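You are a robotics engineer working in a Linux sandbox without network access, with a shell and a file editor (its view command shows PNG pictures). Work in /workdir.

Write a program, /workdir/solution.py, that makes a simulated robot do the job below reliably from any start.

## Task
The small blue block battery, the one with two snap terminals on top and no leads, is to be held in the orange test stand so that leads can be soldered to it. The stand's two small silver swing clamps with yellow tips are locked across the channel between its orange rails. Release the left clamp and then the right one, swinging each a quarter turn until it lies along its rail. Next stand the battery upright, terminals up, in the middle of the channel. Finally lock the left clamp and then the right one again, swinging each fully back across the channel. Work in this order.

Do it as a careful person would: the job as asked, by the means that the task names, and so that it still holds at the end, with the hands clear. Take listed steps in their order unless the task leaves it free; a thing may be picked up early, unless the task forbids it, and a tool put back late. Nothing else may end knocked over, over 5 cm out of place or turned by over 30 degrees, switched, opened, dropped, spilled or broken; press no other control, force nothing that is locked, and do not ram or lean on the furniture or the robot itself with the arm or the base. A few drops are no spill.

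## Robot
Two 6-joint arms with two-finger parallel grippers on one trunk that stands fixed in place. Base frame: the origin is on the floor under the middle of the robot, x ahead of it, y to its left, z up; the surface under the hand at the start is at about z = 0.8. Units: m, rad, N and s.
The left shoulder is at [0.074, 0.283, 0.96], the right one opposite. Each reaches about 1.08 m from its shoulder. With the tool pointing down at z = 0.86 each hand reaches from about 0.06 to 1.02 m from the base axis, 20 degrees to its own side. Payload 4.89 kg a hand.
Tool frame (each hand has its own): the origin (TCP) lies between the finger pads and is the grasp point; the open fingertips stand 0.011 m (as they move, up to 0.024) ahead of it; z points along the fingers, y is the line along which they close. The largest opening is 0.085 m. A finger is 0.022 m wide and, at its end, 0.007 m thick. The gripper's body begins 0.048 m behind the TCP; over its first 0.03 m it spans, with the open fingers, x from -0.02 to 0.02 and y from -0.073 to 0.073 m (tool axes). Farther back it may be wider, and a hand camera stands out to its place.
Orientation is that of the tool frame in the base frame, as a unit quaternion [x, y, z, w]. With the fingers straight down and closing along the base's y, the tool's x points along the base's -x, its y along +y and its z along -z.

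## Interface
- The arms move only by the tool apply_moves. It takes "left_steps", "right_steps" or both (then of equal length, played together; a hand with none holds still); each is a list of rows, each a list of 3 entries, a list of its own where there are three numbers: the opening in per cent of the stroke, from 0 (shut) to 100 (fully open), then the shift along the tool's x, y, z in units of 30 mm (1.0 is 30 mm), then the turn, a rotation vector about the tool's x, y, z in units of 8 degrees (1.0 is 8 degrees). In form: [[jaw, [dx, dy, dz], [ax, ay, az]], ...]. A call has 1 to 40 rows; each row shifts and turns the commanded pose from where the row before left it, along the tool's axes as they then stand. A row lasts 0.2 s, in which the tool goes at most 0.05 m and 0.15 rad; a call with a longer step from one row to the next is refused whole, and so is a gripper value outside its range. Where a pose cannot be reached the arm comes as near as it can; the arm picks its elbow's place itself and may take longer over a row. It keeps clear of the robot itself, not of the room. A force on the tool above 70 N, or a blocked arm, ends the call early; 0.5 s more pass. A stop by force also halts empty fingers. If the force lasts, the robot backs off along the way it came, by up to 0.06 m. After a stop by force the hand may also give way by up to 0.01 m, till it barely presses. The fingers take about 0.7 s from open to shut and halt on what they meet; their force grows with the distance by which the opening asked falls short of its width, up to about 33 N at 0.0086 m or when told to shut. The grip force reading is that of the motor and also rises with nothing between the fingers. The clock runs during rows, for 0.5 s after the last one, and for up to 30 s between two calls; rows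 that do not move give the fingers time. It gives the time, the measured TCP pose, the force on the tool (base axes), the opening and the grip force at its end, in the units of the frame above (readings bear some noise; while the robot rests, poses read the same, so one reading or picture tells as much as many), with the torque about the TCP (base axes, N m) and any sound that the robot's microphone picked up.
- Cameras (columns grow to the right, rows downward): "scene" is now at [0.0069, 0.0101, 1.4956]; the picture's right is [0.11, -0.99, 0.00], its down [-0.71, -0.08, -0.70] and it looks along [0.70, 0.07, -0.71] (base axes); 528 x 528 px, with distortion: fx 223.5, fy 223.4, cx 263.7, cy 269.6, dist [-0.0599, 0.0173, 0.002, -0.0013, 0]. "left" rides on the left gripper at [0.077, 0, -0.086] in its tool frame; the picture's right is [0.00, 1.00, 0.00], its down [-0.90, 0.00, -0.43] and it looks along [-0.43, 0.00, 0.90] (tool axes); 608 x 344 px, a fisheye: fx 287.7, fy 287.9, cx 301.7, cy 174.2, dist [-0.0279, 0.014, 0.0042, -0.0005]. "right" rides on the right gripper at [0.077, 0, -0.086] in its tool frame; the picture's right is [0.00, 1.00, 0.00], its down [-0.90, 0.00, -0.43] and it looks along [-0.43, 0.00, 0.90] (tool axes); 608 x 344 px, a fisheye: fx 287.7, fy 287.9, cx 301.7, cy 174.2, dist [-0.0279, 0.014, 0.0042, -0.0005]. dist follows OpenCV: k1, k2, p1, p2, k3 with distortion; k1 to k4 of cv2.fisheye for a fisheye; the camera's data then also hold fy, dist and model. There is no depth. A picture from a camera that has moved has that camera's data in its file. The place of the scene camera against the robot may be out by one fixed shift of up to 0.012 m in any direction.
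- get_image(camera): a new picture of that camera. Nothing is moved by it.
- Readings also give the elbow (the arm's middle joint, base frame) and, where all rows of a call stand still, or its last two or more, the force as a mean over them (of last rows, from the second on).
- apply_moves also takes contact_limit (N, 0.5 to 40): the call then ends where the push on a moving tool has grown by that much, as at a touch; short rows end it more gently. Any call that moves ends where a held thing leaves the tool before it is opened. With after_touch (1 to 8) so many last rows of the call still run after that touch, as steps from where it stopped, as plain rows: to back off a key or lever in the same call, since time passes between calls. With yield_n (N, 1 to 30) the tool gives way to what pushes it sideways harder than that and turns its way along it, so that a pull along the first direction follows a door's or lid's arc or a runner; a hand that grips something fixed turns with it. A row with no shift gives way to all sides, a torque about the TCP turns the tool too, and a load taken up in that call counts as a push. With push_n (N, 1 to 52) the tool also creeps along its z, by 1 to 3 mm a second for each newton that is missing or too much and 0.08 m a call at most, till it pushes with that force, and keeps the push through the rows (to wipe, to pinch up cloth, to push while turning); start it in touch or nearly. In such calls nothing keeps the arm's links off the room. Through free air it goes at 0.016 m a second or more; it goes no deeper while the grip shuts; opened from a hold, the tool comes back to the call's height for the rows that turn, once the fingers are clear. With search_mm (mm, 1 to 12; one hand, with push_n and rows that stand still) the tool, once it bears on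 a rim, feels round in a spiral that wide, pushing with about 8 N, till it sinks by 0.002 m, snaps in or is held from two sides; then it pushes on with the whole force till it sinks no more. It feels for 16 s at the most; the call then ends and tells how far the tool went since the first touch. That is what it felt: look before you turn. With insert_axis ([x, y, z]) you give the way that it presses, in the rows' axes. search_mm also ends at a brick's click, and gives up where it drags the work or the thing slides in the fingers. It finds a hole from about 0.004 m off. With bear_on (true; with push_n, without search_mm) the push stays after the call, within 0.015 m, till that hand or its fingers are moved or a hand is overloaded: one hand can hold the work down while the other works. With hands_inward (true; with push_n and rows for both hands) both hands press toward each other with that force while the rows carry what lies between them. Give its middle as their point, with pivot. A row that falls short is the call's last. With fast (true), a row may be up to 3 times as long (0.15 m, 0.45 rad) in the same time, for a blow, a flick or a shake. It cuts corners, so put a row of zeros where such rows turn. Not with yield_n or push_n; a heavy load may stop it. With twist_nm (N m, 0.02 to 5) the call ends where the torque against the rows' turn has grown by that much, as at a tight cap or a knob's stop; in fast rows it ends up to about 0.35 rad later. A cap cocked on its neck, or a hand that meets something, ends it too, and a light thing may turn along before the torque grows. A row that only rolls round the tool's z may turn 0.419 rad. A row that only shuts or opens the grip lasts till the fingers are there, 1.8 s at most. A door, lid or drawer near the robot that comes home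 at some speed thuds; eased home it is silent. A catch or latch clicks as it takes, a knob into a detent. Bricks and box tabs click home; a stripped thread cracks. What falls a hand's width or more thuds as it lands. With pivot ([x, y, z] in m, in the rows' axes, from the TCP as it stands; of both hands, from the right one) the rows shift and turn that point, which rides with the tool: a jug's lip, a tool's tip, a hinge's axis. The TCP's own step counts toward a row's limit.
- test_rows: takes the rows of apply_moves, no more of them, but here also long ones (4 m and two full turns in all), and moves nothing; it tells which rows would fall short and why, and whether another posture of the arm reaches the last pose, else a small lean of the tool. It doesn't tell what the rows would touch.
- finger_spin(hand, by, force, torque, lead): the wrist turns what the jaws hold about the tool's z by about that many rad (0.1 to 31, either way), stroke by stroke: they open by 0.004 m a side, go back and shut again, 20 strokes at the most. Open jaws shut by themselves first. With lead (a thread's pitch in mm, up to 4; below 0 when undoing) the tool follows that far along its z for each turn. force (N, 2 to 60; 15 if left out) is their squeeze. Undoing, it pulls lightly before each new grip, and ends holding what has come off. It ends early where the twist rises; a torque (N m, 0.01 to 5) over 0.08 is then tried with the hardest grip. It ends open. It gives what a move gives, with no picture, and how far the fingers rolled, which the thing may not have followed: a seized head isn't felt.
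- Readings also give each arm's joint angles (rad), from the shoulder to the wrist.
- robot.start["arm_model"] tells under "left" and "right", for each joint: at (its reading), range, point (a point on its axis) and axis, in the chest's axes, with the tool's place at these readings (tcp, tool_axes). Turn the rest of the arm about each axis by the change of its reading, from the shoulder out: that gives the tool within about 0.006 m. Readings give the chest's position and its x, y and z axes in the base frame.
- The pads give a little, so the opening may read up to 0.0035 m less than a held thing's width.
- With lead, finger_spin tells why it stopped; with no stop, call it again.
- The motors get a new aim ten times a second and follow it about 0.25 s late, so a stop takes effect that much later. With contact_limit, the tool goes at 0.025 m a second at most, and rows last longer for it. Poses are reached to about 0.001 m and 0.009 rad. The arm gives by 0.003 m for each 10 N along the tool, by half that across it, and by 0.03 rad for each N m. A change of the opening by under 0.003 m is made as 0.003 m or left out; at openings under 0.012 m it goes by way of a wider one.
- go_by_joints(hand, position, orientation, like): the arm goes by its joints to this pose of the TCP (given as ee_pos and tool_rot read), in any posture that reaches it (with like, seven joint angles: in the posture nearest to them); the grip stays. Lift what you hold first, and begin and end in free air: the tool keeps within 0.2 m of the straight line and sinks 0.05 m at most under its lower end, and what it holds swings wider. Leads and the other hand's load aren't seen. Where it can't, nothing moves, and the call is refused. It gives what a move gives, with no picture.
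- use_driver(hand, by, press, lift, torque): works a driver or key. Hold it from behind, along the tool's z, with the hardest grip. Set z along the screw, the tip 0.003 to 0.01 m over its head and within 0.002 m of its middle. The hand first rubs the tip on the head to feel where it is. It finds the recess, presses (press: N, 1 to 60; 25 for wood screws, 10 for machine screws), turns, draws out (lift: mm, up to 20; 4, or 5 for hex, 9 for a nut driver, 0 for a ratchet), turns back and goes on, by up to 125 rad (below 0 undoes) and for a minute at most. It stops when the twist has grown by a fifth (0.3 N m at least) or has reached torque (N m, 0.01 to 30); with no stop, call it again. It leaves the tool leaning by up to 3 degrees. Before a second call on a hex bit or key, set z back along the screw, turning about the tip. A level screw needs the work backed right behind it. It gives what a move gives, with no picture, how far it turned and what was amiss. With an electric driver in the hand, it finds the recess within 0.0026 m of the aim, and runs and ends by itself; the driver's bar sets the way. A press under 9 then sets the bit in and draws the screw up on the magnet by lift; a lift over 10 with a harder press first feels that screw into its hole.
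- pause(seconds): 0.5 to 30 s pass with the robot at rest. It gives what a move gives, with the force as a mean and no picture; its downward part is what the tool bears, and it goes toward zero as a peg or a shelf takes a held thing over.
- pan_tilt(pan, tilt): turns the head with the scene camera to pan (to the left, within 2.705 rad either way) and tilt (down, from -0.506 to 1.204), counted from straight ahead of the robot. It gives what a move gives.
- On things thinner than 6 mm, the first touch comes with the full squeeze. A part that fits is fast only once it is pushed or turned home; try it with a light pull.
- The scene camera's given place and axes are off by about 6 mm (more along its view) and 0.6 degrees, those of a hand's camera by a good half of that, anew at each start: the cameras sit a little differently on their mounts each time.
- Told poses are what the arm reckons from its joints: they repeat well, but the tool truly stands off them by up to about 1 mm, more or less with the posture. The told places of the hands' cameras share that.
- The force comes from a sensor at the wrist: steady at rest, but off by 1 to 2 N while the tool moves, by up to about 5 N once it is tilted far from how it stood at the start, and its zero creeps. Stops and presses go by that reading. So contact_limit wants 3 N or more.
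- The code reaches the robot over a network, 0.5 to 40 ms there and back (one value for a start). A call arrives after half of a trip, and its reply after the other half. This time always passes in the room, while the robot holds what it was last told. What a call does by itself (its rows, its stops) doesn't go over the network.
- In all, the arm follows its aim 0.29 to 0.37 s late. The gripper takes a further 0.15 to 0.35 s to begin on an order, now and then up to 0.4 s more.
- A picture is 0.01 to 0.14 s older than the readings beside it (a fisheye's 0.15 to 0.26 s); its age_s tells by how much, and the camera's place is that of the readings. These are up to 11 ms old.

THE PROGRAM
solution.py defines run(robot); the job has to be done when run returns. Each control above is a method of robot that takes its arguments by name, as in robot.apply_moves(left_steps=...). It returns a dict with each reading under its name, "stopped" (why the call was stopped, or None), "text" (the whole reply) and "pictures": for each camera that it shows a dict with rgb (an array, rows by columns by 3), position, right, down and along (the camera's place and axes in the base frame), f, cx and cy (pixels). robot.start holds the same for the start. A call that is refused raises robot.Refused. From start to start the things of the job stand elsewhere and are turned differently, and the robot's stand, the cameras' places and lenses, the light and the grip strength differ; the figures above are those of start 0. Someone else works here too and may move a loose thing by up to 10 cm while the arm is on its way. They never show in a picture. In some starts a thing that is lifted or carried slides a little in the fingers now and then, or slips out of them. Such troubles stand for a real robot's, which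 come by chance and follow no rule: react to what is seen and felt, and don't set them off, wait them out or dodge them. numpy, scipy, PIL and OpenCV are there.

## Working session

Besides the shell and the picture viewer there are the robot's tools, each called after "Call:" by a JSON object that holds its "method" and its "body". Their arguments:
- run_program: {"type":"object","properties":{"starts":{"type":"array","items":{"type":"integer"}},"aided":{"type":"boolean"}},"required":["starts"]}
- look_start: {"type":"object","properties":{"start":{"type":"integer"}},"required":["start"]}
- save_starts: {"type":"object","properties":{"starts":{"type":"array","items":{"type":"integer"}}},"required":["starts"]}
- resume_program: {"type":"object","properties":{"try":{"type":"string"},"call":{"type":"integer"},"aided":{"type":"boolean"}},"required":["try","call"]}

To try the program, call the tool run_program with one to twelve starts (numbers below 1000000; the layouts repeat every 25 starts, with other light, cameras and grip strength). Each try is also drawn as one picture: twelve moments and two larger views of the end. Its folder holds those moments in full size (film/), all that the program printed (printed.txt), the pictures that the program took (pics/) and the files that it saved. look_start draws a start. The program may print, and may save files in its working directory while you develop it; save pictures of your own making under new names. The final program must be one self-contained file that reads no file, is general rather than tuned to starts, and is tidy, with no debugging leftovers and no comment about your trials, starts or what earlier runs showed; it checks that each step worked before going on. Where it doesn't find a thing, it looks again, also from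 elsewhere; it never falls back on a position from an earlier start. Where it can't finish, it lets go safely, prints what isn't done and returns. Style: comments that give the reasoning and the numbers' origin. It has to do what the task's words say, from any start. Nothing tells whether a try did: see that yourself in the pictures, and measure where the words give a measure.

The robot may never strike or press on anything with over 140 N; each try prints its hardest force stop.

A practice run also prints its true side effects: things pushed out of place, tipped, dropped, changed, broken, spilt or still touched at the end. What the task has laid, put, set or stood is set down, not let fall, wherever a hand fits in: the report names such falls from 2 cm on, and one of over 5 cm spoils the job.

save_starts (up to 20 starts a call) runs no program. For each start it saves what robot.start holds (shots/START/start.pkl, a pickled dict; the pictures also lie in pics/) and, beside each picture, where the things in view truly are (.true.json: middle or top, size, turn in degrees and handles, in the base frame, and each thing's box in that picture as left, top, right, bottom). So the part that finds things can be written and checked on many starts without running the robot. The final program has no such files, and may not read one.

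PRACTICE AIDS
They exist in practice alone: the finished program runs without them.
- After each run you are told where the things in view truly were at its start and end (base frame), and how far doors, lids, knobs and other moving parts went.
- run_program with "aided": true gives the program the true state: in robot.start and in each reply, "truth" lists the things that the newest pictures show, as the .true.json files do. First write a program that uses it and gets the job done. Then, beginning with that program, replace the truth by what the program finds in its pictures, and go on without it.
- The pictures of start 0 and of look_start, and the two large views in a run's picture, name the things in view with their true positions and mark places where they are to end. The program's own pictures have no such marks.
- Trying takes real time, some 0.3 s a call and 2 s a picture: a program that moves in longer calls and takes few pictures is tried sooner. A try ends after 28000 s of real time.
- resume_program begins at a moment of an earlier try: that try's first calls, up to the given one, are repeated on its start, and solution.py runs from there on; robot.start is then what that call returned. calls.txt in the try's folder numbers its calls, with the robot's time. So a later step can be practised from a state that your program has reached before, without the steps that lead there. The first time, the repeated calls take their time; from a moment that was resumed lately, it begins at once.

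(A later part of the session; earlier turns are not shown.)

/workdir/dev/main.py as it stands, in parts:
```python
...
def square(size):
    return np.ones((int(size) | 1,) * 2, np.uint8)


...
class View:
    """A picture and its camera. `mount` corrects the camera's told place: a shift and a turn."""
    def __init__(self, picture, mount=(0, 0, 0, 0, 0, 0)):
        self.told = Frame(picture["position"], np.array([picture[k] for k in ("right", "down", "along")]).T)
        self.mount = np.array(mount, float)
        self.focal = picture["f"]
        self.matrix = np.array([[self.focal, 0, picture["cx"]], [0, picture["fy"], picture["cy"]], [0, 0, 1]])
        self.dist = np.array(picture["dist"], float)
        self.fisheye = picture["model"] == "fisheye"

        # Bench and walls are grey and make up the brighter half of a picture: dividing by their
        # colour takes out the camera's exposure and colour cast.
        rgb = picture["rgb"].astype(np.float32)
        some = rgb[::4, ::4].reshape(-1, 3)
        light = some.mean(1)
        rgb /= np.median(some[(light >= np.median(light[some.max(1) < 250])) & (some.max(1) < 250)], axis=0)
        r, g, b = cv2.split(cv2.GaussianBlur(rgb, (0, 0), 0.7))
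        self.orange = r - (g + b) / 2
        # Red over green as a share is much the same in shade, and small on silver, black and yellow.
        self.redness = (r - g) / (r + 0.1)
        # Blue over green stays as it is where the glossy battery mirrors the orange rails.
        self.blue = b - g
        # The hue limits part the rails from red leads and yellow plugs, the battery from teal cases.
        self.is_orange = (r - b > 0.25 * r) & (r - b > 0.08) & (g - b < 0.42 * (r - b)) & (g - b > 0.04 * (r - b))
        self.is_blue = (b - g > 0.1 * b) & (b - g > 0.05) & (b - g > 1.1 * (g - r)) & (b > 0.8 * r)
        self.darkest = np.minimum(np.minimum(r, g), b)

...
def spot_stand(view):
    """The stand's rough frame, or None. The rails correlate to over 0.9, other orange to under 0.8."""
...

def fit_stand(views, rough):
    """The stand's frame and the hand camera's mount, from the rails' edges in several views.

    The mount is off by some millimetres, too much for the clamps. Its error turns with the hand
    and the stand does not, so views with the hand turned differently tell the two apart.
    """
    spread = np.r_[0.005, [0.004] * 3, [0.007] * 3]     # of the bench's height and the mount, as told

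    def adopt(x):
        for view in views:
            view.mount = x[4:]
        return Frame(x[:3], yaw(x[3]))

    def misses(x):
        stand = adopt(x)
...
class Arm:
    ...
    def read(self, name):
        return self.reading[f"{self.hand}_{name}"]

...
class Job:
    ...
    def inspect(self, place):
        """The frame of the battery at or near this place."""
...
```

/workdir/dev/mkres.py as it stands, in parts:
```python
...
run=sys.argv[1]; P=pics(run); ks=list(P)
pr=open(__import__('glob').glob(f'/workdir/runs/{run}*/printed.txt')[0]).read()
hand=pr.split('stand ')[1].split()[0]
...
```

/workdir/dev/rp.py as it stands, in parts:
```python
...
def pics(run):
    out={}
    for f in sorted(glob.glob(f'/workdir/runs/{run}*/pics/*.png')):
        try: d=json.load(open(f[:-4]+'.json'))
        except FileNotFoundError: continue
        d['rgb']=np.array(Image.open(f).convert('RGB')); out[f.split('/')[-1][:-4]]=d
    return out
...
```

Call:
{"method": "run_program", "body": {"starts": [108,110,112,114,118,121]}}

```text
start 108: the program ran to its end; ended at 177 s after 116 calls; force stops 0; side effects: none; picture: runs/021_start108/film.png
truly, at the start (base frame, m): block battery middle [0.744, -0.087, 0.824], turned 75.0 degrees; test stand channel top [0.98, 0.09, 0.84], turned -90.0 degrees; servo horn middle [0.801, 0.276, 0.84], turned to -31.0 degrees (shut -60.0, open 60.0); servo middle [0.795, 0.27, 0.819], turned -90.0 degrees; servo lead middle [0.803, 0.196, 0.801]; servo plug middle [0.79, 0.133, 0.801], turned 180.0 degrees; throttle knob middle [0.817, 0.073, 0.829], turned to 0.0 degrees (shut 0.0, open 240.0); supply lead middle [0.901, 0.206, 0.805]; supply lead middle [0.907, 0.193, 0.805]; servo tester middle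 [0.81, 0.06, 0.815], turned -90.0 degrees; tester power key middle [0.797, 0.036, 0.823], slid to -0.0 (shut 0.0, open 0.002); supply power key middle [0.998, 0.347, 0.876], slid to -0.0 (shut 0.0, open 0.002); voltage knob middle [0.993, 0.287, 0.864], turned to 0.0 degrees (shut 0.0, open 240.0); third motor phase a bullet plug middle [0.8, -0.335, 0.803], turned 82.0 degrees; first motor bell middle [0.843, -0.192, 0.815], turned to -0.0 degrees (shut 0.0, open 360.0); supply output key middle [0.998, 0.347, 0.845], slid to -0.0 (shut 0.0, open 0.002)
truly, at the end (base frame, m): left stand clamp middle [0.969, 0.111, 0.848], turned to 90.0 degrees (shut 0.0, open 90.0); right stand clamp middle [0.991, 0.068, 0.848], turned to 90.0 degrees (shut 0.0, open 90.0); block battery middle [0.979, 0.09, 0.864], turned 180.0 degrees; test stand channel top [0.98, 0.09, 0.84], turned -90.0 degrees
truly, parts that move: servo horn turns from -60 (shut) to 60 (open) degrees: -31 at the start, -31 to -31 on the way, -31 at the end; throttle knob turns from 0 (shut) to 240 (open) degrees: 0 at the start, 0 to 0 on the way, 0 at the end; tester power key slides from 0 (shut) to 2 (open) mm: -0 at the start, -0 to -0 on the way, -0 at the end; supply power key slides from 0 (shut) to 2 (open) mm: -0 at the start, -0 to -0 on the way, -0 at the end; voltage knob turns from 0 (shut) to 240 (open) degrees: 0 at the start, 0 to 0 on the way, 0 at the end; first motor bell turns from 0 (shut) to 360 (open) degrees: -0 at the start, -0 to -0 on the way, -0 at the end; supply output key slides from 0 (shut) to 2 (open) mm: -0 at the start, -0 to -0 on the way, -0 at the end; left stand clamp turns from 0 (shut) to 90 (open) degrees: 90 at the start, -0 to 90 on the way, 90 at the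 end
stand left [0.9782 0.0895 0.8421] -0.0
Done: find the stand.
swing left 24 True 14.5 90
Done: release the left clamp.
swing right 27 True 8.1 90
Done: release the right clamp.
ends [np.True_, np.False_] [0.3 0.9]
battery [ 0.7432 -0.087   0.8261] 74.2 [ 0. -0.  1.]
plan 24 1 -1 [0.978 0.09  0.865]
unmoved [-1.8  0.9]
unmoved [-1.5  1. ]
width 0.0177
touch True [ 0.8 -0.5  1.5] [0.1, -0.1, 1.0]
centre [-0.5 -0.   0. ] 0.33
ends [np.True_, np.False_] [0.35 0.77]
battery [0.9772 0.0904 0.8657] 179.9 [ 0. -0.  1.]
Done: stand the battery in the channel.
swing left 24 True 12.2 0
Done: lock the left clamp.
swing right 36 True 11.8 0
Done: lock the right clamp.
ends [np.True_, np.False_] [0.33 0.86]
battery [0.9772 0.0904 0.8655] 179.6 [ 0. -0.  1.]
Done: see that the battery still stands.
The battery stands in the stand, both clamps locked.

start 110: the program ran to its end; ended at 170 s after 116 calls; force stops 0; side effects: none; picture: runs/021_start110/film.png
truly, at the start (base frame, m): left stand clamp middle [0.819, 0.162, 0.848], turned to 90.0 degrees (shut 0.0, open 90.0); right stand clamp middle [0.841, 0.118, 0.848], turned to 90.0 degrees (shut 0.0, open 90.0); block battery middle [0.417, 0.177, 0.824], turned -5.0 degrees; test stand channel top [0.83, 0.14, 0.84], turned -90.0 degrees; servo horn middle [0.651, 0.326, 0.84], turned to -31.0 degrees (shut -60.0, open 60.0); servo middle [0.645, 0.32, 0.819], turned -90.0 degrees; servo lead middle [0.653, 0.246, 0.801]; servo plug middle [0.64, 0.183, 0.801], turned 180.0 degrees; throttle knob middle [0.667, 0.123, 0.829], turned to 0.0 degrees (shut 0.0, open 240.0); supply lead middle [0.751, 0.256, 0.805]; servo tester middle [0.66, 0.11, 0.815], turned -90.0 degrees; tester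 power key middle [0.647, 0.086, 0.823], slid to -0.0 (shut 0.0, open 0.002); supply lead middle [0.757, 0.243, 0.805]; voltage knob middle [0.843, 0.338, 0.864], turned to 0.0 degrees (shut 0.0, open 240.0); supply power key middle [0.848, 0.397, 0.876], slid to -0.0 (shut 0.0, open 0.002); supply output key middle [0.848, 0.397, 0.845], slid to -0.0 (shut 0.0, open 0.002)
truly, at the end (base frame, m): left stand clamp middle [0.819, 0.161, 0.848], turned to 90.0 degrees (shut 0.0, open 90.0); right stand clamp middle [0.841, 0.118, 0.848], turned to 90.0 degrees (shut 0.0, open 90.0); block battery middle [0.83, 0.139, 0.864], turned 1.0 degrees; test stand channel top [0.83, 0.14, 0.84], turned -90.0 degrees; servo horn middle [0.651, 0.326, 0.84], turned to -31.0 degrees (shut -60.0, open 60.0)
truly, parts that move: left stand clamp turns from 0 (shut) to 90 (open) degrees: 90 at the start, -0 to 90 on the way, 90 at the end; right stand clamp turns from 0 (shut) to 90 (open) degrees: 90 at the start, -0 to 90 on the way, 90 at the end; servo horn turns from -60 (shut) to 60 (open) degrees: -31 at the start, -31 to -31 on the way, -31 at the end; throttle knob turns from 0 (shut) to 240 (open) degrees: 0 at the start, 0 to 0 on the way, 0 at the end; tester power key slides from 0 (shut) to 2 (open) mm: -0 at the start, -0 to -0 on the way, -0 at the end; voltage knob turns from 0 (shut) to 240 (open) degrees: 0 at the start, 0 to 0 on the way, 0 at the end; supply power key slides from 0 (shut) to 2 (open) mm: -0 at the start, -0 to -0 on the way, -0 at the end; supply output key slides from 0 (shut) to 2 (open) mm: -0 at the start, -0 to -0 on the way, -0 at the end
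stand left [0.8305 0.1403 0.8409] 0.2
Done: find the stand.
swing left 0 True 12.4 90
Done: release the left clamp.
swing right 0 True 13.1 90
Done: release the right clamp.
ends [np.False_, np.True_] [0.83 0.2 ]
battery [0.4176 0.1766 0.8237] -4.9 [ 0. -0.  1.]
plan 0 1 1 [0.83  0.14  0.863]
unmoved [-1.2  0.6]
unmoved [-1.4  0.8]
width 0.0176
touch True [ 0.5 -0.2  0.5] [0.1, 0.0, 0.8]
centre [ 0.8 -0.5  0. ] 0.42
ends [np.True_, np.False_] [0.24 0.67]
battery [0.8309 0.1393 0.8645] 1.1 [ 0. -0.  1.]
Done: stand the battery in the channel.
swing left 0 True 12.1 0
Done: lock the left clamp.
swing right 0 True 12.2 2
Done: lock the right clamp.
ends [np.False_, np.True_] [0.64 0.14]
battery [0.831  0.1392 0.8646] -178.5 [ 0. -0.  1.]
Done: see that the battery still stands.
The battery stands in the stand, both clamps locked.

start 112: the program ran to its end; ended at 176 s after 168 calls; force stops 0; side effects: none; picture: runs/021_start112/film.png
truly, at the start (base frame, m): left stand clamp middle [0.669, 0.111, 0.848], turned to 90.0 degrees (shut 0.0, open 90.0); right stand clamp middle [0.691, 0.068, 0.848], turned to 90.0 degrees (shut 0.0, open 90.0); block battery middle [0.286, -0.216, 0.824], turned 136.0 degrees; test stand channel top [0.68, 0.09, 0.84], turned -90.0 degrees; controller lead middle [0.636, -0.276, 0.812]; second brushless motor middle [0.567, -0.25, 0.816], turned -71.0 degrees; first controller phase a bullet socket middle [0.606, -0.261, 0.808], turned 130.0 degrees; controller lead middle [0.636, -0.278, 0.808]; controller lead middle [0.641, -0.284, 0.807]; third controller phase b bullet socket middle [0.629, -0.269, 0.805], turned -91.0 degrees; third controller phase a bullet socket middle [0.637, -0.243, 0.803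], turned -116.0 degrees; second speed controller middle [0.657, -0.311, 0.813], turned 0.0 degrees; first brushless motor middle [0.563, -0.19, 0.817], turned -85.0 degrees; fourth motor phase a bullet plug middle [0.619, -0.299, 0.809], turned 7.0 degrees; fifth controller battery plug middle [0.698, -0.235, 0.808], turned 71.0 degrees; first controller phase c bullet socket middle [0.609, -0.236, 0.803], turned -171.0 degrees
truly, at the end (base frame, m): left stand clamp middle [0.669, 0.111, 0.848], turned to 90.0 degrees (shut 0.0, open 90.0); right stand clamp middle [0.691, 0.068, 0.848], turned to 90.0 degrees (shut 0.0, open 90.0); block battery middle [0.68, 0.09, 0.864], turned 0.0 degrees; test stand channel top [0.68, 0.09, 0.84], turned -90.0 degrees; servo horn middle [0.501, 0.276, 0.84], turned to -31.0 degrees (shut -60.0, open 60.0); servo middle [0.495, 0.27, 0.819], turned -90.0 degrees; battery pack middle [0.481, -0.77, 0.812], turned -87.0 degrees; supply power key middle [0.698, 0.347, 0.876], slid to -0.0 (shut 0.0, open 0.002); sponge middle [0.63, 0.51, 0.816]
truly, parts that move: left stand clamp turns from 0 (shut) to 90 (open) degrees: 90 at the start, -0 to 90 on the way, 90 at the end; right stand clamp turns from 0 (shut) to 90 (open) degrees: 90 at the start, -0 to 90 on the way, 90 at the end; supply power key slides from 0 (shut) to 2 (open) mm: -0 at the start, -0 to -0 on the way, -0 at the end; voltage knob turns from 0 (shut) to 240 (open) degrees: 0 at the start, 0 to 0 on the way, 0 at the end; spray bottle trigger turns from 0 (shut) to 20 (open) degrees: -0 at the start, -0 to -0 on the way, -0 at the end; supply output key slides from 0 (shut) to 2 (open) mm: -0 at the start, -0 to -0 on the way, -0 at the end; servo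 horn turns from -60 (shut) to 60 (open) degrees: -31 at the start, -31 to -31 on the way, -31 at the end; tachometer power key slides from 0 (shut) to 2 (open) mm: -0 at the start, -0 to -0 on the way, -0 at the end
stand left [0.6797 0.0893 0.8399] -0.2
Done: find the stand.
swing left 0 True 13.0 90
Done: release the left clamp.
swing right 0 True 12.9 90
Done: release the right clamp.
ends [np.True_, np.False_] [0.31 0.89]
battery [ 0.285  -0.2163  0.8221] 135.9 [ 0. -0.  1.]
plan 30 1 -1 [0.68  0.089 0.862]
unmoved [-0.9  0.3]
unmoved [-1.   0.5]
width 0.0178
touch True [0.1 0.1 1.3] [1.1, 0.6, 2.0]
centre [-1.9  0.1  0. ] 0.36
ends [np.True_, np.False_] [0.28 0.82]
battery [0.6793 0.0888 0.8637] 0.2 [ 0. -0.  1.]
Done: stand the battery in the channel.
swing left 0 True 12.7 0
Done: lock the left clamp.
swing right 0 True 11.6 0
Done: lock the right clamp.
ends [np.False_, np.True_] [0.74 0.32]
battery [0.6791 0.0891 0.8643] -179.7 [ 0. -0.  1.]
Done: see that the battery still stands.
The battery stands in the stand, both clamps locked.

start 114: the program ran to its end; ended at 176 s after 118 calls; force stops 0; side effects: none; picture: runs/021_start114/film.png
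truly, at the start (base frame, m): left stand clamp middle [0.819, 0.062, 0.848], turned to 90.0 degrees (shut 0.0, open 90.0); right stand clamp middle [0.841, 0.018, 0.848], turned to 90.0 degrees (shut 0.0, open 90.0); block battery middle [0.539, 0.115, 0.824], turned -100.0 degrees; test stand channel top [0.83, 0.04, 0.84], turned -90.0 degrees; servo horn middle [0.651, 0.226, 0.84], turned to -31.0 degrees (shut -60.0, open 60.0); servo middle [0.645, 0.22, 0.819], turned -90.0 degrees; supply power key middle [0.848, 0.297, 0.876], slid to -0.0 (shut 0.0, open 0.002); first propeller nut middle [0.666, -0.244, 0.813], turned -85.0 degrees; first propeller washer middle [0.671, -0.243, 0.813], turned -85.0 degrees; voltage knob middle [0.843, 0.238, 0.864], turned to 0.0 degrees (shut 0.0, open 240.0); first motor bell middle [0.693, -0.241, 0.815], turned to -0.0 degrees (shut 0.0, open 360.0); motor lead middle [0.699, -0.218, 0.809]; supply output key middle [0.848, 0.297, 0.845], slid to -0.0 (shut 0.0, open 0.002); motor lead middle [0.704, -0.221, 0.812]; first motor phase c bullet plug middle [0.696, -0.193, 0.803], turned 76.0 degrees; motor lead middle [0.708, -0.23, 0.814]
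truly, at the end (base frame, m): left stand clamp middle [0.819, 0.061, 0.848], turned to 90.0 degrees (shut 0.0, open 90.0); right stand clamp middle [0.841, 0.019, 0.848], turned to 90.0 degrees (shut 0.0, open 90.0); block battery middle [0.831, 0.04, 0.864], turned 180.0 degrees; test stand channel top [0.83, 0.04, 0.84], turned -90.0 degrees
truly, parts that move: left stand clamp turns from 0 (shut) to 90 (open) degrees: 90 at the start, -0 to 90 on the way, 90 at the end; right stand clamp turns from 0 (shut) to 90 (open) degrees: 90 at the start, -0 to 90 on the way, 90 at the end; servo horn turns from -60 (shut) to 60 (open) degrees: -31 at the start, -31 to -31 on the way, -31 at the end; supply power key slides from 0 (shut) to 2 (open) mm: -0 at the start, -0 to -0 on the way, -0 at the end; voltage knob turns from 0 (shut) to 240 (open) degrees: 0 at the start, 0 to 0 on the way, 0 at the end; first motor bell turns from 0 (shut) to 360 (open) degrees: -0 at the start, -0 to -0 on the way, -0 at the end; supply output key slides from 0 (shut) to 2 (open) mm: -0 at the start, -0 to -0 on the way, -0 at the end; spray bottle trigger turns from 0 (shut) to 20 (open) degrees: -0 at the start, -0 to -0 on the way, -0 at the end
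stand left [0.8305 0.0398 0.8412] 0.2
Done: find the stand.
swing left 0 True 13.4 90
Done: release the left clamp.
swing right 0 True 13.4 90
Done: release the right clamp.
ends [np.True_, np.False_] [0.27 0.93]
battery [0.5394 0.1139 0.8237] 80.4 [ 0. -0.  1.]
plan 0 1 1 [0.831 0.04  0.864]
unmoved [-0.9  0.3]
unmoved [-0.5  0.4]
width 0.0175
touch True [0.1 0.4 0.6] [0.3, -0.7, 0.5]
centre [1.8 0.3 0. ] 0.36
ends [np.True_, np.False_] [0.36 0.47]
battery [0.8321 0.0394 0.8649] 0.6 [ 0. -0.  1.]
Done: stand the battery in the channel.
swing left 0 True 12.9 0
Done: lock the left clamp.
swing right 24 True 11.6 0
Done: lock the right clamp.
ends [np.True_, np.False_] [0.45 0.9 ]
battery [0.832  0.0392 0.865 ] 0.3 [ 0. -0.  1.]
Done: see that the battery still stands.
The battery stands in the stand, both clamps locked.

start 118: the program ran to its end; ended at 177 s after 116 calls; force stops 0; side effects: none; picture: runs/021_start118/film.png
truly, at the start (base frame, m): left stand clamp middle [0.969, -0.288, 0.848], turned to 90.0 degrees (shut 0.0, open 90.0); right stand clamp middle [0.991, -0.332, 0.848], turned to 90.0 degrees (shut 0.0, open 90.0); block battery middle [0.59, -0.347, 0.824], turned 104.0 degrees; test stand channel top [0.98, -0.31, 0.84], turned -90.0 degrees; tester power key middle [0.797, -0.364, 0.823], slid to -0.0 (shut 0.0, open 0.002); throttle knob middle [0.817, -0.327, 0.829], turned to 0.0 degrees (shut 0.0, open 240.0); servo tester middle [0.81, -0.34, 0.815], turned -90.0 degrees; first motor bell middle [0.843, -0.591, 0.815], turned to -0.0 degrees (shut 0.0, open 360.0); motor lead middle [0.849, -0.568, 0.809]; motor lead middle [0.854, -0.571, 0.812]; first brushless motor middle [0.863, -0.59, 0.817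], turned -85.0 degrees; second motor bell middle [0.848, -0.656, 0.815], turned to -0.5 degrees (shut 0.0, open 360.0); second brushless motor middle [0.867, -0.65, 0.816], turned -71.0 degrees; supply lead socket middle [0.882, -0.361, 0.804], turned 0.0 degrees; third motor bell middle [0.841, -0.714, 0.815], turned to -0.0 degrees (shut 0.0, open 360.0); third brushless motor middle [0.86, -0.712, 0.816], turned -85.0 degrees
truly, at the end (base frame, m): block battery middle [0.98, -0.309, 0.864], turned 0.0 degrees; test stand channel top [0.98, -0.31, 0.84], turned -90.0 degrees
truly, parts that move: left stand clamp turns from 0 (shut) to 90 (open) degrees: 90 at the start, -0 to 90 on the way, 90 at the end; right stand clamp turns from 0 (shut) to 90 (open) degrees: 90 at the start, -0 to 90 on the way, 90 at the end; tester power key slides from 0 (shut) to 2 (open) mm: -0 at the start, -0 to -0 on the way, -0 at the end; throttle knob turns from 0 (shut) to 240 (open) degrees: 0 at the start, 0 to 0 on the way, 0 at the end; first motor bell turns from 0 (shut) to 360 (open) degrees: -0 at the start, -0 to -0 on the way, -0 at the end; second motor bell turns from 0 (shut) to 360 (open) degrees: -0.5 at the start, -0.5 to -0.5 on the way, -0.5 at the end; third motor bell turns from 0 (shut) to 360 (open) degrees: -0 at the start, -0 to -0 on the way, -0 at the end; tachometer power key slides from 0 (shut) to 2 (open) mm: -0 at the start, -0 to -0 on the way, -0 at the end
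stand right [ 0.9803 -0.3105  0.839 ] 0.2
Done: find the stand.
swing left 24 True 14.1 90
Done: release the left clamp.
swing right 24 True 9.8 90
Done: release the right clamp.
ends [np.True_, np.False_] [0.33 0.82]
battery [ 0.5906 -0.3471  0.8217] 103.6 [ 0. -0.  1.]
plan 12 1 1 [ 0.98  -0.31   0.862]
unmoved [-0.9  0.6]
unmoved [-1.1  0.5]
width 0.0176
touch True [-0.2  1.1  0.2] [0.2, 0.0, 1.1]
centre [1.5 1.  0. ] 0.34
ends [np.True_, np.False_] [0.4  0.62]
battery [ 0.9811 -0.3091  0.8625] 0.9 [ 0. -0.  1.]
Done: stand the battery in the channel.
swing left 24 True 12.6 0
Done: lock the left clamp.
swing right 24 True 11.6 0
Done: lock the right clamp.
ends [np.True_, np.False_] [0.45 0.61]
battery [ 0.9808 -0.3091  0.8628] 1.5 [ 0. -0.  1.]
Done: see that the battery still stands.
The battery stands in the stand, both clamps locked.

start 121: the program ran to its end; ended at 187 s after 127 calls; force stops 0; side effects: none; picture: runs/021_start121/film.png
truly, at the start (base frame, m): left stand clamp middle [0.748, 0.976, 0.848], turned to 90.0 degrees (shut 0.0, open 90.0); right stand clamp middle [0.793, 0.961, 0.848], turned to 90.0 degrees (shut 0.0, open 90.0); block battery middle [0.706, 0.564, 0.824], turned 94.0 degrees; test stand channel top [0.771, 0.969, 0.84], turned -45.0 degrees
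truly, at the end (base frame, m): left stand clamp middle [0.748, 0.976, 0.848], turned to 90.0 degrees (shut 0.0, open 90.0); right stand clamp middle [0.793, 0.961, 0.848], turned to 90.0 degrees (shut 0.0, open 90.0); block battery middle [0.77, 0.969, 0.864], turned 44.0 degrees; test stand channel top [0.771, 0.969, 0.84], turned -45.0 degrees
truly, parts that move: left stand clamp turns from 0 (shut) to 90 (open) degrees: 90 at the start, -0 to 90 on the way, 90 at the end; right stand clamp turns from 0 (shut) to 90 (open) degrees: 90 at the start, -0 to 90 on the way, 90 at the end; tachometer power key slides from 0 (shut) to 2 (open) mm: -0 at the start, -0 to -0 on the way, -0 at the end; throttle knob turns from 0 (shut) to 240 (open) degrees: 0 at the start, 0 to 0 on the way, 0 at the end; voltage knob turns from 0 (shut) to 240 (open) degrees: 0 at the start, 0 to 0 on the way, 0 at the end; tester power key slides from 0 (shut) to 2 (open) mm: -0 at the start, -0 to -0 on the way, -0 at the end; supply power key slides from 0 (shut) to 2 (open) mm: -0 at the start, -0 to -0 on the way, -0 at the end; first motor bell turns from 0 (shut) to 360 (open) degrees: -0 at the start, -0 to -0 on the way, -0 at the end
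stand left [0.7704 0.9685 0.8394] 45.3
Done: find the stand.
swing left 24 True 14.5 90
Done: release the left clamp.
swing right 24 True 9.6 90
Done: release the right clamp.
ends [np.True_, np.False_] [0.16 0.91]
battery [0.7049 0.5638 0.8226] 92.6 [ 0. -0.  1.]
plan 6 1 1 [0.77  0.968 0.862]
unmoved [-1.1  0.5]
unmoved [-2.7  0.4]
width 0.0177
touch True [-0.1  0.5  0.6] [0.1, 0.2, 1.1]
centre [0.6 1.  0. ] 0.4
ends [np.True_, np.False_] [0.17 0.7 ]
battery [0.7701 0.9689 0.8632] 45.5 [ 0. -0.  1.]
Done: stand the battery in the channel.
swing left 24 True 11.5 0
Done: lock the left clamp.
swing right 24 True 12.7 0
Done: lock the right clamp.
ends [np.True_, np.False_] [0.14 0.68]
battery [0.7701 0.9685 0.8635] 45.2 [ 0. -0.  1.]
Done: see that the battery still stands.
The battery stands in the stand, both clamps locked.
```

```bash
cd /workdir/dev; cat > t25.py <<'E'
import main,inspect,glob,re; from main import *; from rp import pics
src=inspect.getsource(fit_stand)
truth={1:(.83,-.06),2:(.78,.09),4:(.88,-.01),5:(.83,.04),6:(.68,-.01),7:(.78,.09),8:(.98,.09),10:(.83,.14),12:(.68,.09),14:(.83,.04),18:(.98,-.31),21:(.771,.969),9:(.73,-.26),0:(.78,.19),11:(.68,-.01),13:(.78,.09),3:(.39,-1.18)}
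F={}
for sp in (.005,.001,.0004):
    ns=dict(vars(main)); exec(src.replace("np.r_[0.005,",f"np.r_[{sp},"),ns); F[sp]=ns['fit_stand']
E={sp:[] for sp in F}
for d in sorted(glob.glob('../runs/0[12][0-9]_start*')):
    run=d.split('/')[-1]
    if int(run[:3]) not in (15,18,20,21): continue
    s=int(run.split('start')[1]); P=pics(run+'/../'+run); hand=open(d+'/printed.txt').read().split('stand ')[1].split()[0]; ks=list(P)
    for i in range(3,len(ks)-3):
        if all(hand in k for k in ks[i:i+4]) and P[ks[i]]['position'][2]<1.15:
            r=spot_stand(View(P[ks[i]]))
            if r is not None: break
    print(run,end=' ')
    for sp,f in F.items():
        st,m=f([View(P[k]) for k in ks[i:i+4]],r); e=1000*(st.origin-[*truth[s%25],.84]); E[sp].append(e); print(np.round(e,1),np.round(m[:3]*1e3,1) if sp==.005 else '',end=' ')
    print()
for sp in F: print(sp,np.sqrt(np.mean(np.square(E[sp]),0)).round(2),np.abs(E[sp]).max(0).round(2))
E
python t25.py
```

```text
015_start34 [-0.   1.4 -0.7] [-1.7 -0.5  0.7] [-0.   1.4 -0.6]  [-0.   1.4 -0.4]  
018_start101 [-0.3  0.3 -0.3] [-1.8 -0.3  3.3] [-0.3  0.3 -0.2]  [-0.3  0.3 -0.1]  
018_start102 [-0.3 -0.4  0.6] [-2.  -0.9  5.4] [-0.3 -0.4  0.5]  [-0.3 -0.4  0.3]  
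018_start104 [ 0.2 -0.2  0.4] [ 0.6 -0.8  2. ] [ 0.3 -0.2  0.2]  [ 0.3 -0.2  0. ]  
018_start105 [ 1.  -0.9  2. ] [-0.8 -0.7 -6.4] [ 1.  -0.9  1.9]  [ 1.  -0.9  1.6]  
018_start106 [ 0.1  0.8 -0.1] [2.4 1.  4.8] [ 0.1  0.8 -0.1]  [ 0.1  0.8 -0. ]  
018_start107 [ 0.6  0.1 -0. ] [ 0.9  0.6 -4. ] [ 0.6  0.1 -0. ]  [ 0.6  0.1 -0. ]  
020_start11 [ 0.3  0.3 -0.7] [ 0.6 -0.  -3.1] [ 0.3  0.3 -0.6]  [ 0.3  0.3 -0.4]  
020_start13 [ 0.9 -0.5  0.2] [-1.  -2.3 -5.3] [ 0.9 -0.5  0.1]  [ 0.9 -0.5  0. ]  
020_start3 [-1.2 -0.  -0.3] [-1.5 -2.6  3.7] [-1.2 -0.  -0.2]  [-1.2 -0.  -0.1]  
020_start8 [-0.5 -0.9  1.3] [-1.3 -0.1 -3.3] [ 0.  -0.9  0.1]  [ 0.  -0.9  0. ]  
021_start108 [-1.8 -0.5  2.1] [ 0.5 -2.6  3.7] [-1.  -0.6  0.1]  [-1.  -0.6  0. ]  
021_start110 [0.5 0.3 0.9] [-2.   2.7 -3. ] [0.5 0.3 0.8]  [0.5 0.3 0.6]  
021_start112 [-0.3 -0.7 -0.1] [-1.5  1.4  4.4] [-0.3 -0.7 -0. ]  [-0.3 -0.7 -0. ]  
021_start114 [ 0.5 -0.2  1.2] [0.4 1.8 4.1] [ 0.5 -0.2  1.1]  [ 0.5 -0.2  0.9]  
021_start118 [ 0.3 -0.5 -1. ] [-2.7  3.5 -0.2] [ 0.3 -0.5 -0.7]  [ 0.2 -0.5 -0.2]  
021_start121 [-0.6 -0.5 -0.6] [-2.  -0.4  4.2] [-0.6 -0.5 -0.5]  [-0.6 -0.5 -0.3]  
0.005 [0.7  0.61 0.96] [1.78 1.42 2.06]
0.001 [0.6  0.62 0.66] [1.22 1.42 1.91]
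0.0004 [0.59 0.62 0.5 ] [1.23 1.41 1.58]
```

```bash
cd /workdir/dev; wc -l main.py; cat main.py | sed -n 1,420p
```

```text
1040 main.py
"""Hold the block battery in the orange test stand.

One hand does the job. It measures the stand with its camera, swings each clamp by pushing the
clamp's fin round with the shut fingertips, and carries the battery by its flat faces. Every step
is checked by sight and touch and is tried again if it did not work. Units: m, rad, N.
"""
import contextlib
import itertools
from collections import namedtuple

import cv2
import numpy as np
from scipy.ndimage import map_coordinates
from scipy.optimize import least_squares
from scipy.spatial.transform import Rotation

UP = np.array([0.0, 0.0, 1.0])
BENCH_Z = 0.8

# The stand, measured in close pictures. Its frame lies in the middle of the channel, on the two
# ledges that carry the battery: x across the channel and away from the robot, y to the left.
LEDGE_Z = BENCH_Z + 0.04
GAP, LIP_IN, LIP_OUT = 0.007, 0.018, 0.0238     # x of a rail's inner edge and of its raised lip
LIP_Z, RAIL_FOOT, RAIL_END = 0.0035, -0.03, 0.046
RAILS = [([side * inner, -RAIL_END, low], [side * LIP_OUT, RAIL_END, high])
         for side in (-1, 1) for inner, low, high in ((GAP, RAIL_FOOT, 0), (LIP_IN, 0, LIP_Z))]
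# A clamp is a flat bar with an upright fin. Released, it is a quarter turn anticlockwise of locked.
CLAMP = [([-0.003, -0.003, 0.003], [0.0225, 0.003, 0.0055]),
         ([0.0083, -0.0015, 0.005], [0.0215, 0.0015, 0.0175])]
PIVOT = {"left": np.array([-0.021, 0.0215, 0]), "right": np.array([0.021, -0.0215, 0])}
LOCKED_HEADING = {"left": 0.0, "right": np.pi}
LOCKED, RELEASED = 0.0, np.pi / 2

# The 9 V block as its blue outline shows it: a rounded box, its z toward the terminals.
HALF = np.array([0.013, 0.0086, 0.0225])
ROUNDING = 0.0028
TERMINAL_X = 0.00635
SIZE = (0.0265, 0.0175, 0.0485)                 # as the jaws feel it, with the terminals

# The gripper, from the robot's data.
STROKE = 0.085
TIP = 0.024                                     # the shut fingertips' lead over the TCP
FINGER_HALF_WIDTH, FINGER_THICKNESS = 0.011, 0.007
CAMERA = np.array([0.077, 0.0, -0.086])

# Heights of the TCP.
TURN_Z = 0.86                                   # a held battery turns with its corners 2 cm over the bench
CARRY_Z = 0.92                                  # it passes 3 cm over the clamps' fins
SAFE_Z = 0.99                                   # the fingertips pass over the 15 cm high power supply


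class Setback(Exception):
    """A step did not go as meant; it may be tried again."""


class OutOfReach(Setback):
    """The arm can't get there; nothing has been moved."""


# ---------------------------------------------------------------------------------- geometry

def turn(axis, angle):
    return Rotation.from_rotvec(np.multiply(axis, angle)).as_matrix()


def yaw(angle):
    return turn(UP, angle)


def unit(vectors):
    return vectors / np.linalg.norm(vectors, axis=-1, keepdims=True)


def azimuth(vector):
    return np.arctan2(vector[1], vector[0])


def wrap(angle):
    return (angle + np.pi) % (2 * np.pi) - np.pi


def aligned(axes, own, wanted):
    """The axes, turned the shortest way that brings the direction `own` onto `wanted`."""
    normal = np.cross(own, wanted) + 1e-12
    return turn(unit(normal), np.arctan2(np.linalg.norm(normal), own @ wanted)) @ axes


def tool_axes(heading, lean=0.0, roll=0.0):
    """Fingers down and leaning toward the heading; without roll the camera trails behind them."""
    return yaw(heading) @ turn([0, -1, 0], lean) @ yaw(roll) @ np.diag([-1.0, 1.0, -1.0])


class Frame:
    """A place and an orientation (axes as columns) in the base frame."""

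    def __init__(self, origin, axes):
        self.origin, self.axes = np.array(origin, float), axes

    @property
    def heading(self):
        return azimuth(self.axes[:, 0])

    def to_base(self, points):
        return self.origin + np.asarray(points) @ self.axes.T

    def to_local(self, points):
        return (np.asarray(points) - self.origin) @ self.axes

    def raised(self, by):
        return Frame(self.origin + by * UP, self.axes)

    def at_height(self, z):
        return self.raised(z - self.origin[2])

    def carried(self, start, end):
        """Where this frame gets to when it is fixed to a body that moves from start to end."""
        return Frame(end.to_base(start.to_local(self.origin)), end.axes @ start.axes.T @ self.axes)


def cast(frame, boxes, eye, rays):
    """For each ray: how far it runs to the first of the boxes, and whether it meets a top face."""
    eye, rays = frame.to_local(eye), rays @ frame.axes + 1e-12
    depth, top = np.full(len(rays), np.inf), np.zeros(len(rays), bool)
    for corner, opposite in boxes:
        one, other = (corner - eye) / rays, (opposite - eye) / rays
        enter = np.minimum(one, other)
        near = enter.max(1)
        hit = (near < np.maximum(one, other).min(1)) & (near < depth)
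        depth[hit], top[hit] = near[hit], enter[hit].argmax(1) == 2
    return depth, top


# ---------------------------------------------------------------------------------- pictures

def sample(image, pixels):
    return map_coordinates(image, [pixels[..., 1], pixels[..., 0]], order=1, mode="nearest")


def square(size):
    return np.ones((int(size) | 1,) * 2, np.uint8)


def patches(mask, bridge, least):
    """The pixels (column, row) of each patch of the mask; gaps under `bridge` pixels don't part it."""
    # Specks go first: bright metal beside a thing mirrors its colour.
    _, labels = cv2.connectedComponents(mask.astype(np.uint8))
    mask = mask & (np.bincount(labels.ravel())[labels] > least / 6)
    _, labels = cv2.connectedComponents(cv2.morphologyEx(mask.astype(np.uint8), cv2.MORPH_CLOSE, square(bridge)))
    labels = labels * mask
    sizes = np.bincount(labels.ravel())
    return [np.argwhere(labels == i)[:, ::-1] for i in range(1, len(sizes)) if sizes[i] >= least]


class View:
    """A picture and its camera. `mount` corrects the camera's told place: a shift and a turn."""

    def __init__(self, picture, mount=(0, 0, 0, 0, 0, 0)):
        self.told = Frame(picture["position"], np.array([picture[k] for k in ("right", "down", "along")]).T)
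        self.mount = np.array(mount, float)
        self.focal = picture["f"]
        self.matrix = np.array([[self.focal, 0, picture["cx"]], [0, picture["fy"], picture["cy"]], [0, 0, 1]])
        self.dist = np.array(picture["dist"], float)
        self.fisheye = picture["model"] == "fisheye"

        # Bench and walls are grey and make up the brighter half of a picture: dividing by their
        # colour takes out the camera's exposure and colour cast.
        rgb = picture["rgb"].astype(np.float32)
        some = rgb[::4, ::4].reshape(-1, 3)
        light = some.mean(1)
        rgb /= np.median(some[(light >= np.median(light[some.max(1) < 250])) & (some.max(1) < 250)], axis=0)
        r, g, b = cv2.split(cv2.GaussianBlur(rgb, (0, 0), 0.7))
        self.orange = r - (g + b) / 2
        # Red over green as a share is much the same in shade, and small on silver, black and yellow.
        self.redness = (r - g) / (r + 0.1)
        # Blue over green stays as it is where the glossy battery mirrors the orange rails.
        self.blue = b - g
        # The hue limits part the rails from red leads and yellow plugs, the battery from teal cases.
        self.is_orange = (r - b > 0.25 * r) & (r - b > 0.08) & (g - b < 0.42 * (r - b)) & (g - b > 0.04 * (r - b))
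        self.is_blue = (b - g > 0.1 * b) & (b - g > 0.05) & (b - g > 1.1 * (g - r)) & (b > 0.8 * r)
        self.darkest = np.minimum(np.minimum(r, g), b)

    @property
    def camera(self):
        return Frame(self.told.to_base(self.mount[:3]), self.told.axes @ turn(self.mount[3:], 1))

    def pixels_per_metre(self, point):
        return self.focal / np.linalg.norm(point - self.told.origin)

    def project(self, points):
        local = self.camera.to_local(np.reshape(points, (-1, 1, 3)))
        project = cv2.fisheye.projectPoints if self.fisheye else cv2.projectPoints
        return project(local, np.zeros(3), np.zeros(3), self.matrix, self.dist)[0][:, 0]

    def rays(self, pixels):
        undistort = cv2.fisheye.undistortPoints if self.fisheye else cv2.undistortPoints
        flat = undistort(np.array(pixels, float).reshape(-1, 1, 2), self.matrix, self.dist)[:, 0]
        return unit(np.c_[flat, np.ones(len(flat))] @ self.camera.axes.T)

    def on_plane(self, pixels, z):
        eye, rays = self.camera.origin, self.rays(pixels)
        return eye + rays * (z - eye[2]) / np.minimum(rays[:, 2:], -1e-3)


# ---------------------------------------------------------------------------------- seeing the stand

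def match_stand(view, middle, headings):
    """Slide drawings of the rails over the orange near `middle`: the best correlation and its frame."""
    scale = view.pixels_per_metre(middle)
    step = max(1.0, 0.0012 * scale)
    half, slack = int(0.075 * scale / step), int(0.025 * scale / step)
    centre = view.project(middle)[0]

    def grid(reach):
        return centre + step * np.stack(np.meshgrid(*[np.arange(-reach, reach + 1)] * 2), -1)

    seen = sample(np.maximum(view.orange, 0), grid(half + slack))
    rays = view.rays(grid(half))
    matches = []
    for heading in headings:
        depth, top = cast(Frame(middle, yaw(heading)), RAILS, view.camera.origin, rays)
        # The rails' sides get about half the light of their tops.
        drawn = (0.5 * np.isfinite(depth) + 0.5 * top).reshape(2 * half + 1, -1).astype(np.float32)
        scores = cv2.matchTemplate(seen, cv2.GaussianBlur(drawn, (0, 0), 0.8), cv2.TM_CCOEFF_NORMED)
        _, score, _, at = cv2.minMaxLoc(scores)
        place = view.on_plane(centre + step * (np.array(at) - slack), middle[2])[0]
        # The rails look alike from both sides; left and right are as the robot faces them.
        flip = np.pi * (np.cos(heading - azimuth(place)) < 0)
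        matches.append((score, Frame(place, yaw(heading + flip))))
    return max(matches, key=lambda match: match[0])


def spot_stand(view):
    """The stand's rough frame, or None. The rails correlate to over 0.9, other orange to under 0.8."""
    matches = []
    for pixels in patches(view.is_orange, max(3, 0.02 * view.focal / (view.told.origin[2] - LEDGE_Z)), 20):
        points = view.on_plane(pixels, LEDGE_Z - 0.005)[:, :2]
        middle = np.r_[np.median(points, axis=0), LEDGE_Z]
        length = max(cv2.minAreaRect(points.astype(np.float32))[1])
        if np.hypot(*middle[:2]) < 1.5 and 0.06 < length < 0.2:
            matches.append(match_stand(view, middle, np.radians(np.arange(0, 180, 6))))
    score, frame = max(matches, key=lambda match: match[0], default=(0, None))
    return frame if score > 0.83 else None


def rail_edges():
    """Points on the upper edges of the rails, clear of the clamps, and the outward direction at each."""
    rows = []
    for side in (-1, 1):
        for y in np.arange(-0.042, 0.043, 0.002):
            if abs(y - side * PIVOT["right"][1]) > 0.007:
                rows += [[side * GAP, y, 0, -side, 0, 0], [side * LIP_OUT, y, LIP_Z, side, 0, 0]]
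        for end, x in itertools.product((-1, 1), (0.009, 0.0105, 0.012, 0.0135, 0.015, 0.02, 0.021, 0.022)):
            rows.append([side * x, end * RAIL_END, LIP_Z * (x > LIP_IN), 0, end, 0])
    return np.hsplit(np.array(rows), 2)


def find_edges(view, stand, reach):
    """Where the orange falls off within `reach` pixels of each edge point: points, pixels, normals."""
    points, outward = rail_edges()
    at = view.project(stand.to_base(points))
    along = view.project(stand.to_base(points + 0.001 * np.cross(outward, UP))) - at
    normal = unit(along[:, ::-1] * [1, -1])
    normal *= np.sign(np.sum(normal * (view.project(stand.to_base(points + 0.001 * outward)) - at), 1))[:, None]
    offsets = np.arange(-reach, reach + 0.01, 0.1)
    fall = 0
    for shift, sense in itertools.product((-0.7, 0, 0.7), (-1, 1)):
        line = (at + shift * along)[:, None] + (offsets - sense)[:, None] * normal[:, None]
        fall = fall + sense * sample(view.orange, line)
    best, height = fall.argmax(1), fall.max(1)
    good = (best > 0) & (best < len(offsets) - 1) & (height > 0.3 * np.percentile(height, 80))
    return points[good], (at + offsets[best, None] * normal)[good], normal[good]


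def fit_stand(views, rough):
    """The stand's frame and the hand camera's mount, from the rails' edges in several views.

    The mount is off by some millimetres, too much for the clamps. Its error turns with the hand
    and the stand does not, so views with the hand turned differently tell the two apart.
    """
    spread = np.r_[0.005, [0.004] * 3, [0.007] * 3]     # of the bench's height and the mount, as told

    def adopt(x):
        for view in views:
            view.mount = x[4:]
        return Frame(x[:3], yaw(x[3]))

    def misses(x):
        stand = adopt(x)
        return np.concatenate([np.sum((view.project(stand.to_base(points)) - pixels) * normal, 1)
                               for view, (points, pixels, normal) in zip(views, edges)])

    headings = rough.heading + np.radians([-3, 0, 3])
    edges = [find_edges(view, match_stand(view, rough.origin, headings)[1], 4) for view in views]
    x = np.r_[rough.origin, rough.heading, views[0].mount]
    for reach in (3, 2, 2):
        x = least_squares(lambda x: np.r_[misses(x), 3 * np.r_[x[2] - LEDGE_Z, x[4:]] / spread], x,
                          loss="soft_l1", f_scale=0.5, x_scale=0.001).x
        edges = [find_edges(view, adopt(x), reach) for view in views]
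    left = np.abs(misses(x))
    # A true fit leaves about a quarter of a pixel; at random the median would be one pixel.
    if len(left) < 0.5 * len(views) * len(rail_edges()[0]) or np.median(left) > 0.6:
        raise Setback("the views of the rails don't agree")
    return adopt(x), x[4:]


def clamp_angle(view, stand, side):
    """How far the clamp is turned from locked: the angle at which it best hides the rails behind it."""
    pivot, eye = stand.to_base(PIVOT[side]), view.camera.origin
    span = np.arange(-0.035, 0.035, 0.0005) * view.pixels_per_metre(pivot)
    pixels = view.project(pivot) + np.stack(np.meshgrid(span, span), -1).reshape(-1, 2)
    rays = view.rays(pixels)
    on_rails = np.isfinite(cast(stand, RAILS, eye, rays)[0]) & (sample(view.blue, pixels) < 0.03)
    redness = sample(view.redness, pixels[on_rails])
    hidden = np.clip(1 - redness / np.median(redness), 0, 1) - 0.5

    def score(angle):
        clamp = Frame(pivot, stand.axes @ yaw(LOCKED_HEADING[side] + angle))
        return hidden[np.isfinite(cast(clamp, CLAMP, eye, rays[on_rails])[0])].sum()

    return max(np.radians(np.arange(0, 91, 2)), key=score)


# ---------------------------------------------------------------------------------- seeing the battery

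class Outline:
    """A blue patch, kept as the planes through the camera that touch it all round."""

    def __init__(self, view, pixels, faintest):
        self.eye = view.camera.origin
        self.depth_of_colour = np.percentile(view.blue[pixels[:, 1], pixels[:, 0]], 75)
        own = np.zeros_like(view.blue)
        own[pixels[:, 1], pixels[:, 0]] = 1
        # The rim of a larger bluish thing, such as a cap of the robot's joints, has more blue beside it.
        around = cv2.dilate(own, square(11)) > cv2.dilate(own, square(7))
        self.stands_alone = np.percentile(view.blue[around], 75) < 0.5 * self.depth_of_colour
        # The border lies where the blue has fallen to half of what it is just inside.
        excess = view.blue - np.maximum(0.5 * cv2.dilate(view.blue * own, square(7)), faintest * self.depth_of_colour)
        spans = [np.arange(low - 3, high + 3, 0.25) for low, high in zip(pixels.min(0), pixels.max(0))]
        grid = np.stack(np.meshgrid(*spans), -1)
        inside = (sample(excess, grid) > 0) & (sample(cv2.dilate(own, square(5)), grid) > 0.5)
        rays = view.rays(cv2.convexHull(grid[inside].astype(np.float32)))
        self.ray = unit(rays.mean(0))
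        angles = np.linspace(0, 2 * np.pi, 48, endpoint=False)
        sides = np.c_[np.cos(angles), np.sin(angles)] @ np.linalg.svd(self.ray[None])[2][1:]
        reach = (rays / (rays @ self.ray)[:, None] @ sides.T).max(0)
        self.normals = unit(sides - reach[:, None] * self.ray)

    def misses(self, battery):
        """By how much a battery in this frame sticks out past each plane."""
        return (self.normals @ (battery.origin - self.eye)
                + np.abs(self.normals @ battery.axes) @ (HALF - ROUNDING) + ROUNDING)

    def at_height(self, z):
        return self.eye + self.ray * (z - self.eye[2]) / min(self.ray[2], -1e-3)

    def distance(self, point):
        return np.linalg.norm(np.cross(point - self.eye, self.ray))


def blue_outlines(view, scale, faintest=0.0):
    """The patches as deeply blue as the battery (0.13 and more; a servo's dull case has 0.1).

    `scale` is in pixels per metre. An outline leaves out what has less than the share `faintest`
    of its patch's blue.
    """
    # A white stripe of 6 mm runs across the battery's label; its smallest face has 450 square mm.
    found = patches(view.is_blue, 0.008 * scale, max(10, 1e-4 * scale ** 2))
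    outlines = [Outline(view, pixels, faintest) for pixels in found if np.ptp(pixels, axis=0).max() < 0.1 * scale]
    return [outline for outline in outlines if outline.depth_of_colour > 0.11]


def outline_at(view, point, faintest=0.0):
    outlines = blue_outlines(view, view.pixels_per_metre(point), faintest)
    outline = min(outlines, key=lambda outline: outline.distance(point), default=None)
    if outline is None or outline.distance(point) > 0.03:
        raise Setback("the battery is not where it was")
    return outline


def half_height(axes):
    return np.abs(axes[2]) @ (HALF - ROUNDING) + ROUNDING


def levelled(axes):
    """The axes, turned so that the steepest of them is upright."""
    return aligned(axes, max((*axes.T, *-axes.T), key=lambda axis: axis[2]), UP)


def fit_battery(outlines, frames):
    """The frame that best fits the outlines, and its mean miss.

    `frames` holds pairs of a function that makes a frame from some numbers, and first values for them.
    """
    fits = []
    for make, first in frames:
        fit = least_squares(lambda x: 1000 * np.concatenate([o.misses(make(x)) for o in outlines]), first,
                            x_scale="jac", max_nfev=25)
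        fits.append((make(fit.x), np.sqrt(np.mean(fit.fun ** 2)) / 1000))
    return min(fits, key=lambda fit: fit[1])


def resting_axes():
    """The battery on its foot, on a flat face and on a narrow side, each in four headings."""
    rests = (np.eye(3), turn([1, 0, 0], np.pi / 2), turn([0, 1, 0], np.pi / 2))
    return [yaw(k * np.pi / 4) @ rest for rest in rests for k in range(4)]


def spot_batteries(view):
    """Rough places of the blue things of about the battery's size, the likeliest first."""
    found = []
    for outline in blue_outlines(view, view.focal / (view.told.origin[2] - BENCH_Z)):
        place = outline.at_height(BENCH_Z + HALF[2])
        if np.hypot(*place[:2]) > 1.5 or not outline.stands_alone:
            continue
        frames = [(lambda x, axes=axes, z=floor + half_height(axes): Frame([*x[:2], z], yaw(x[2]) @ axes),
                   [*outline.at_height(floor + HALF[0])[:2], 0])
                  for floor in (BENCH_Z, LEDGE_Z) for axes in resting_axes()[::2]]
        frame, miss = fit_battery([outline], frames)
        # 3 mm leave room for a battery that leans on something, a third of a pixel for blur.
        if miss < 0.003 + 0.33 / view.pixels_per_metre(place):
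```

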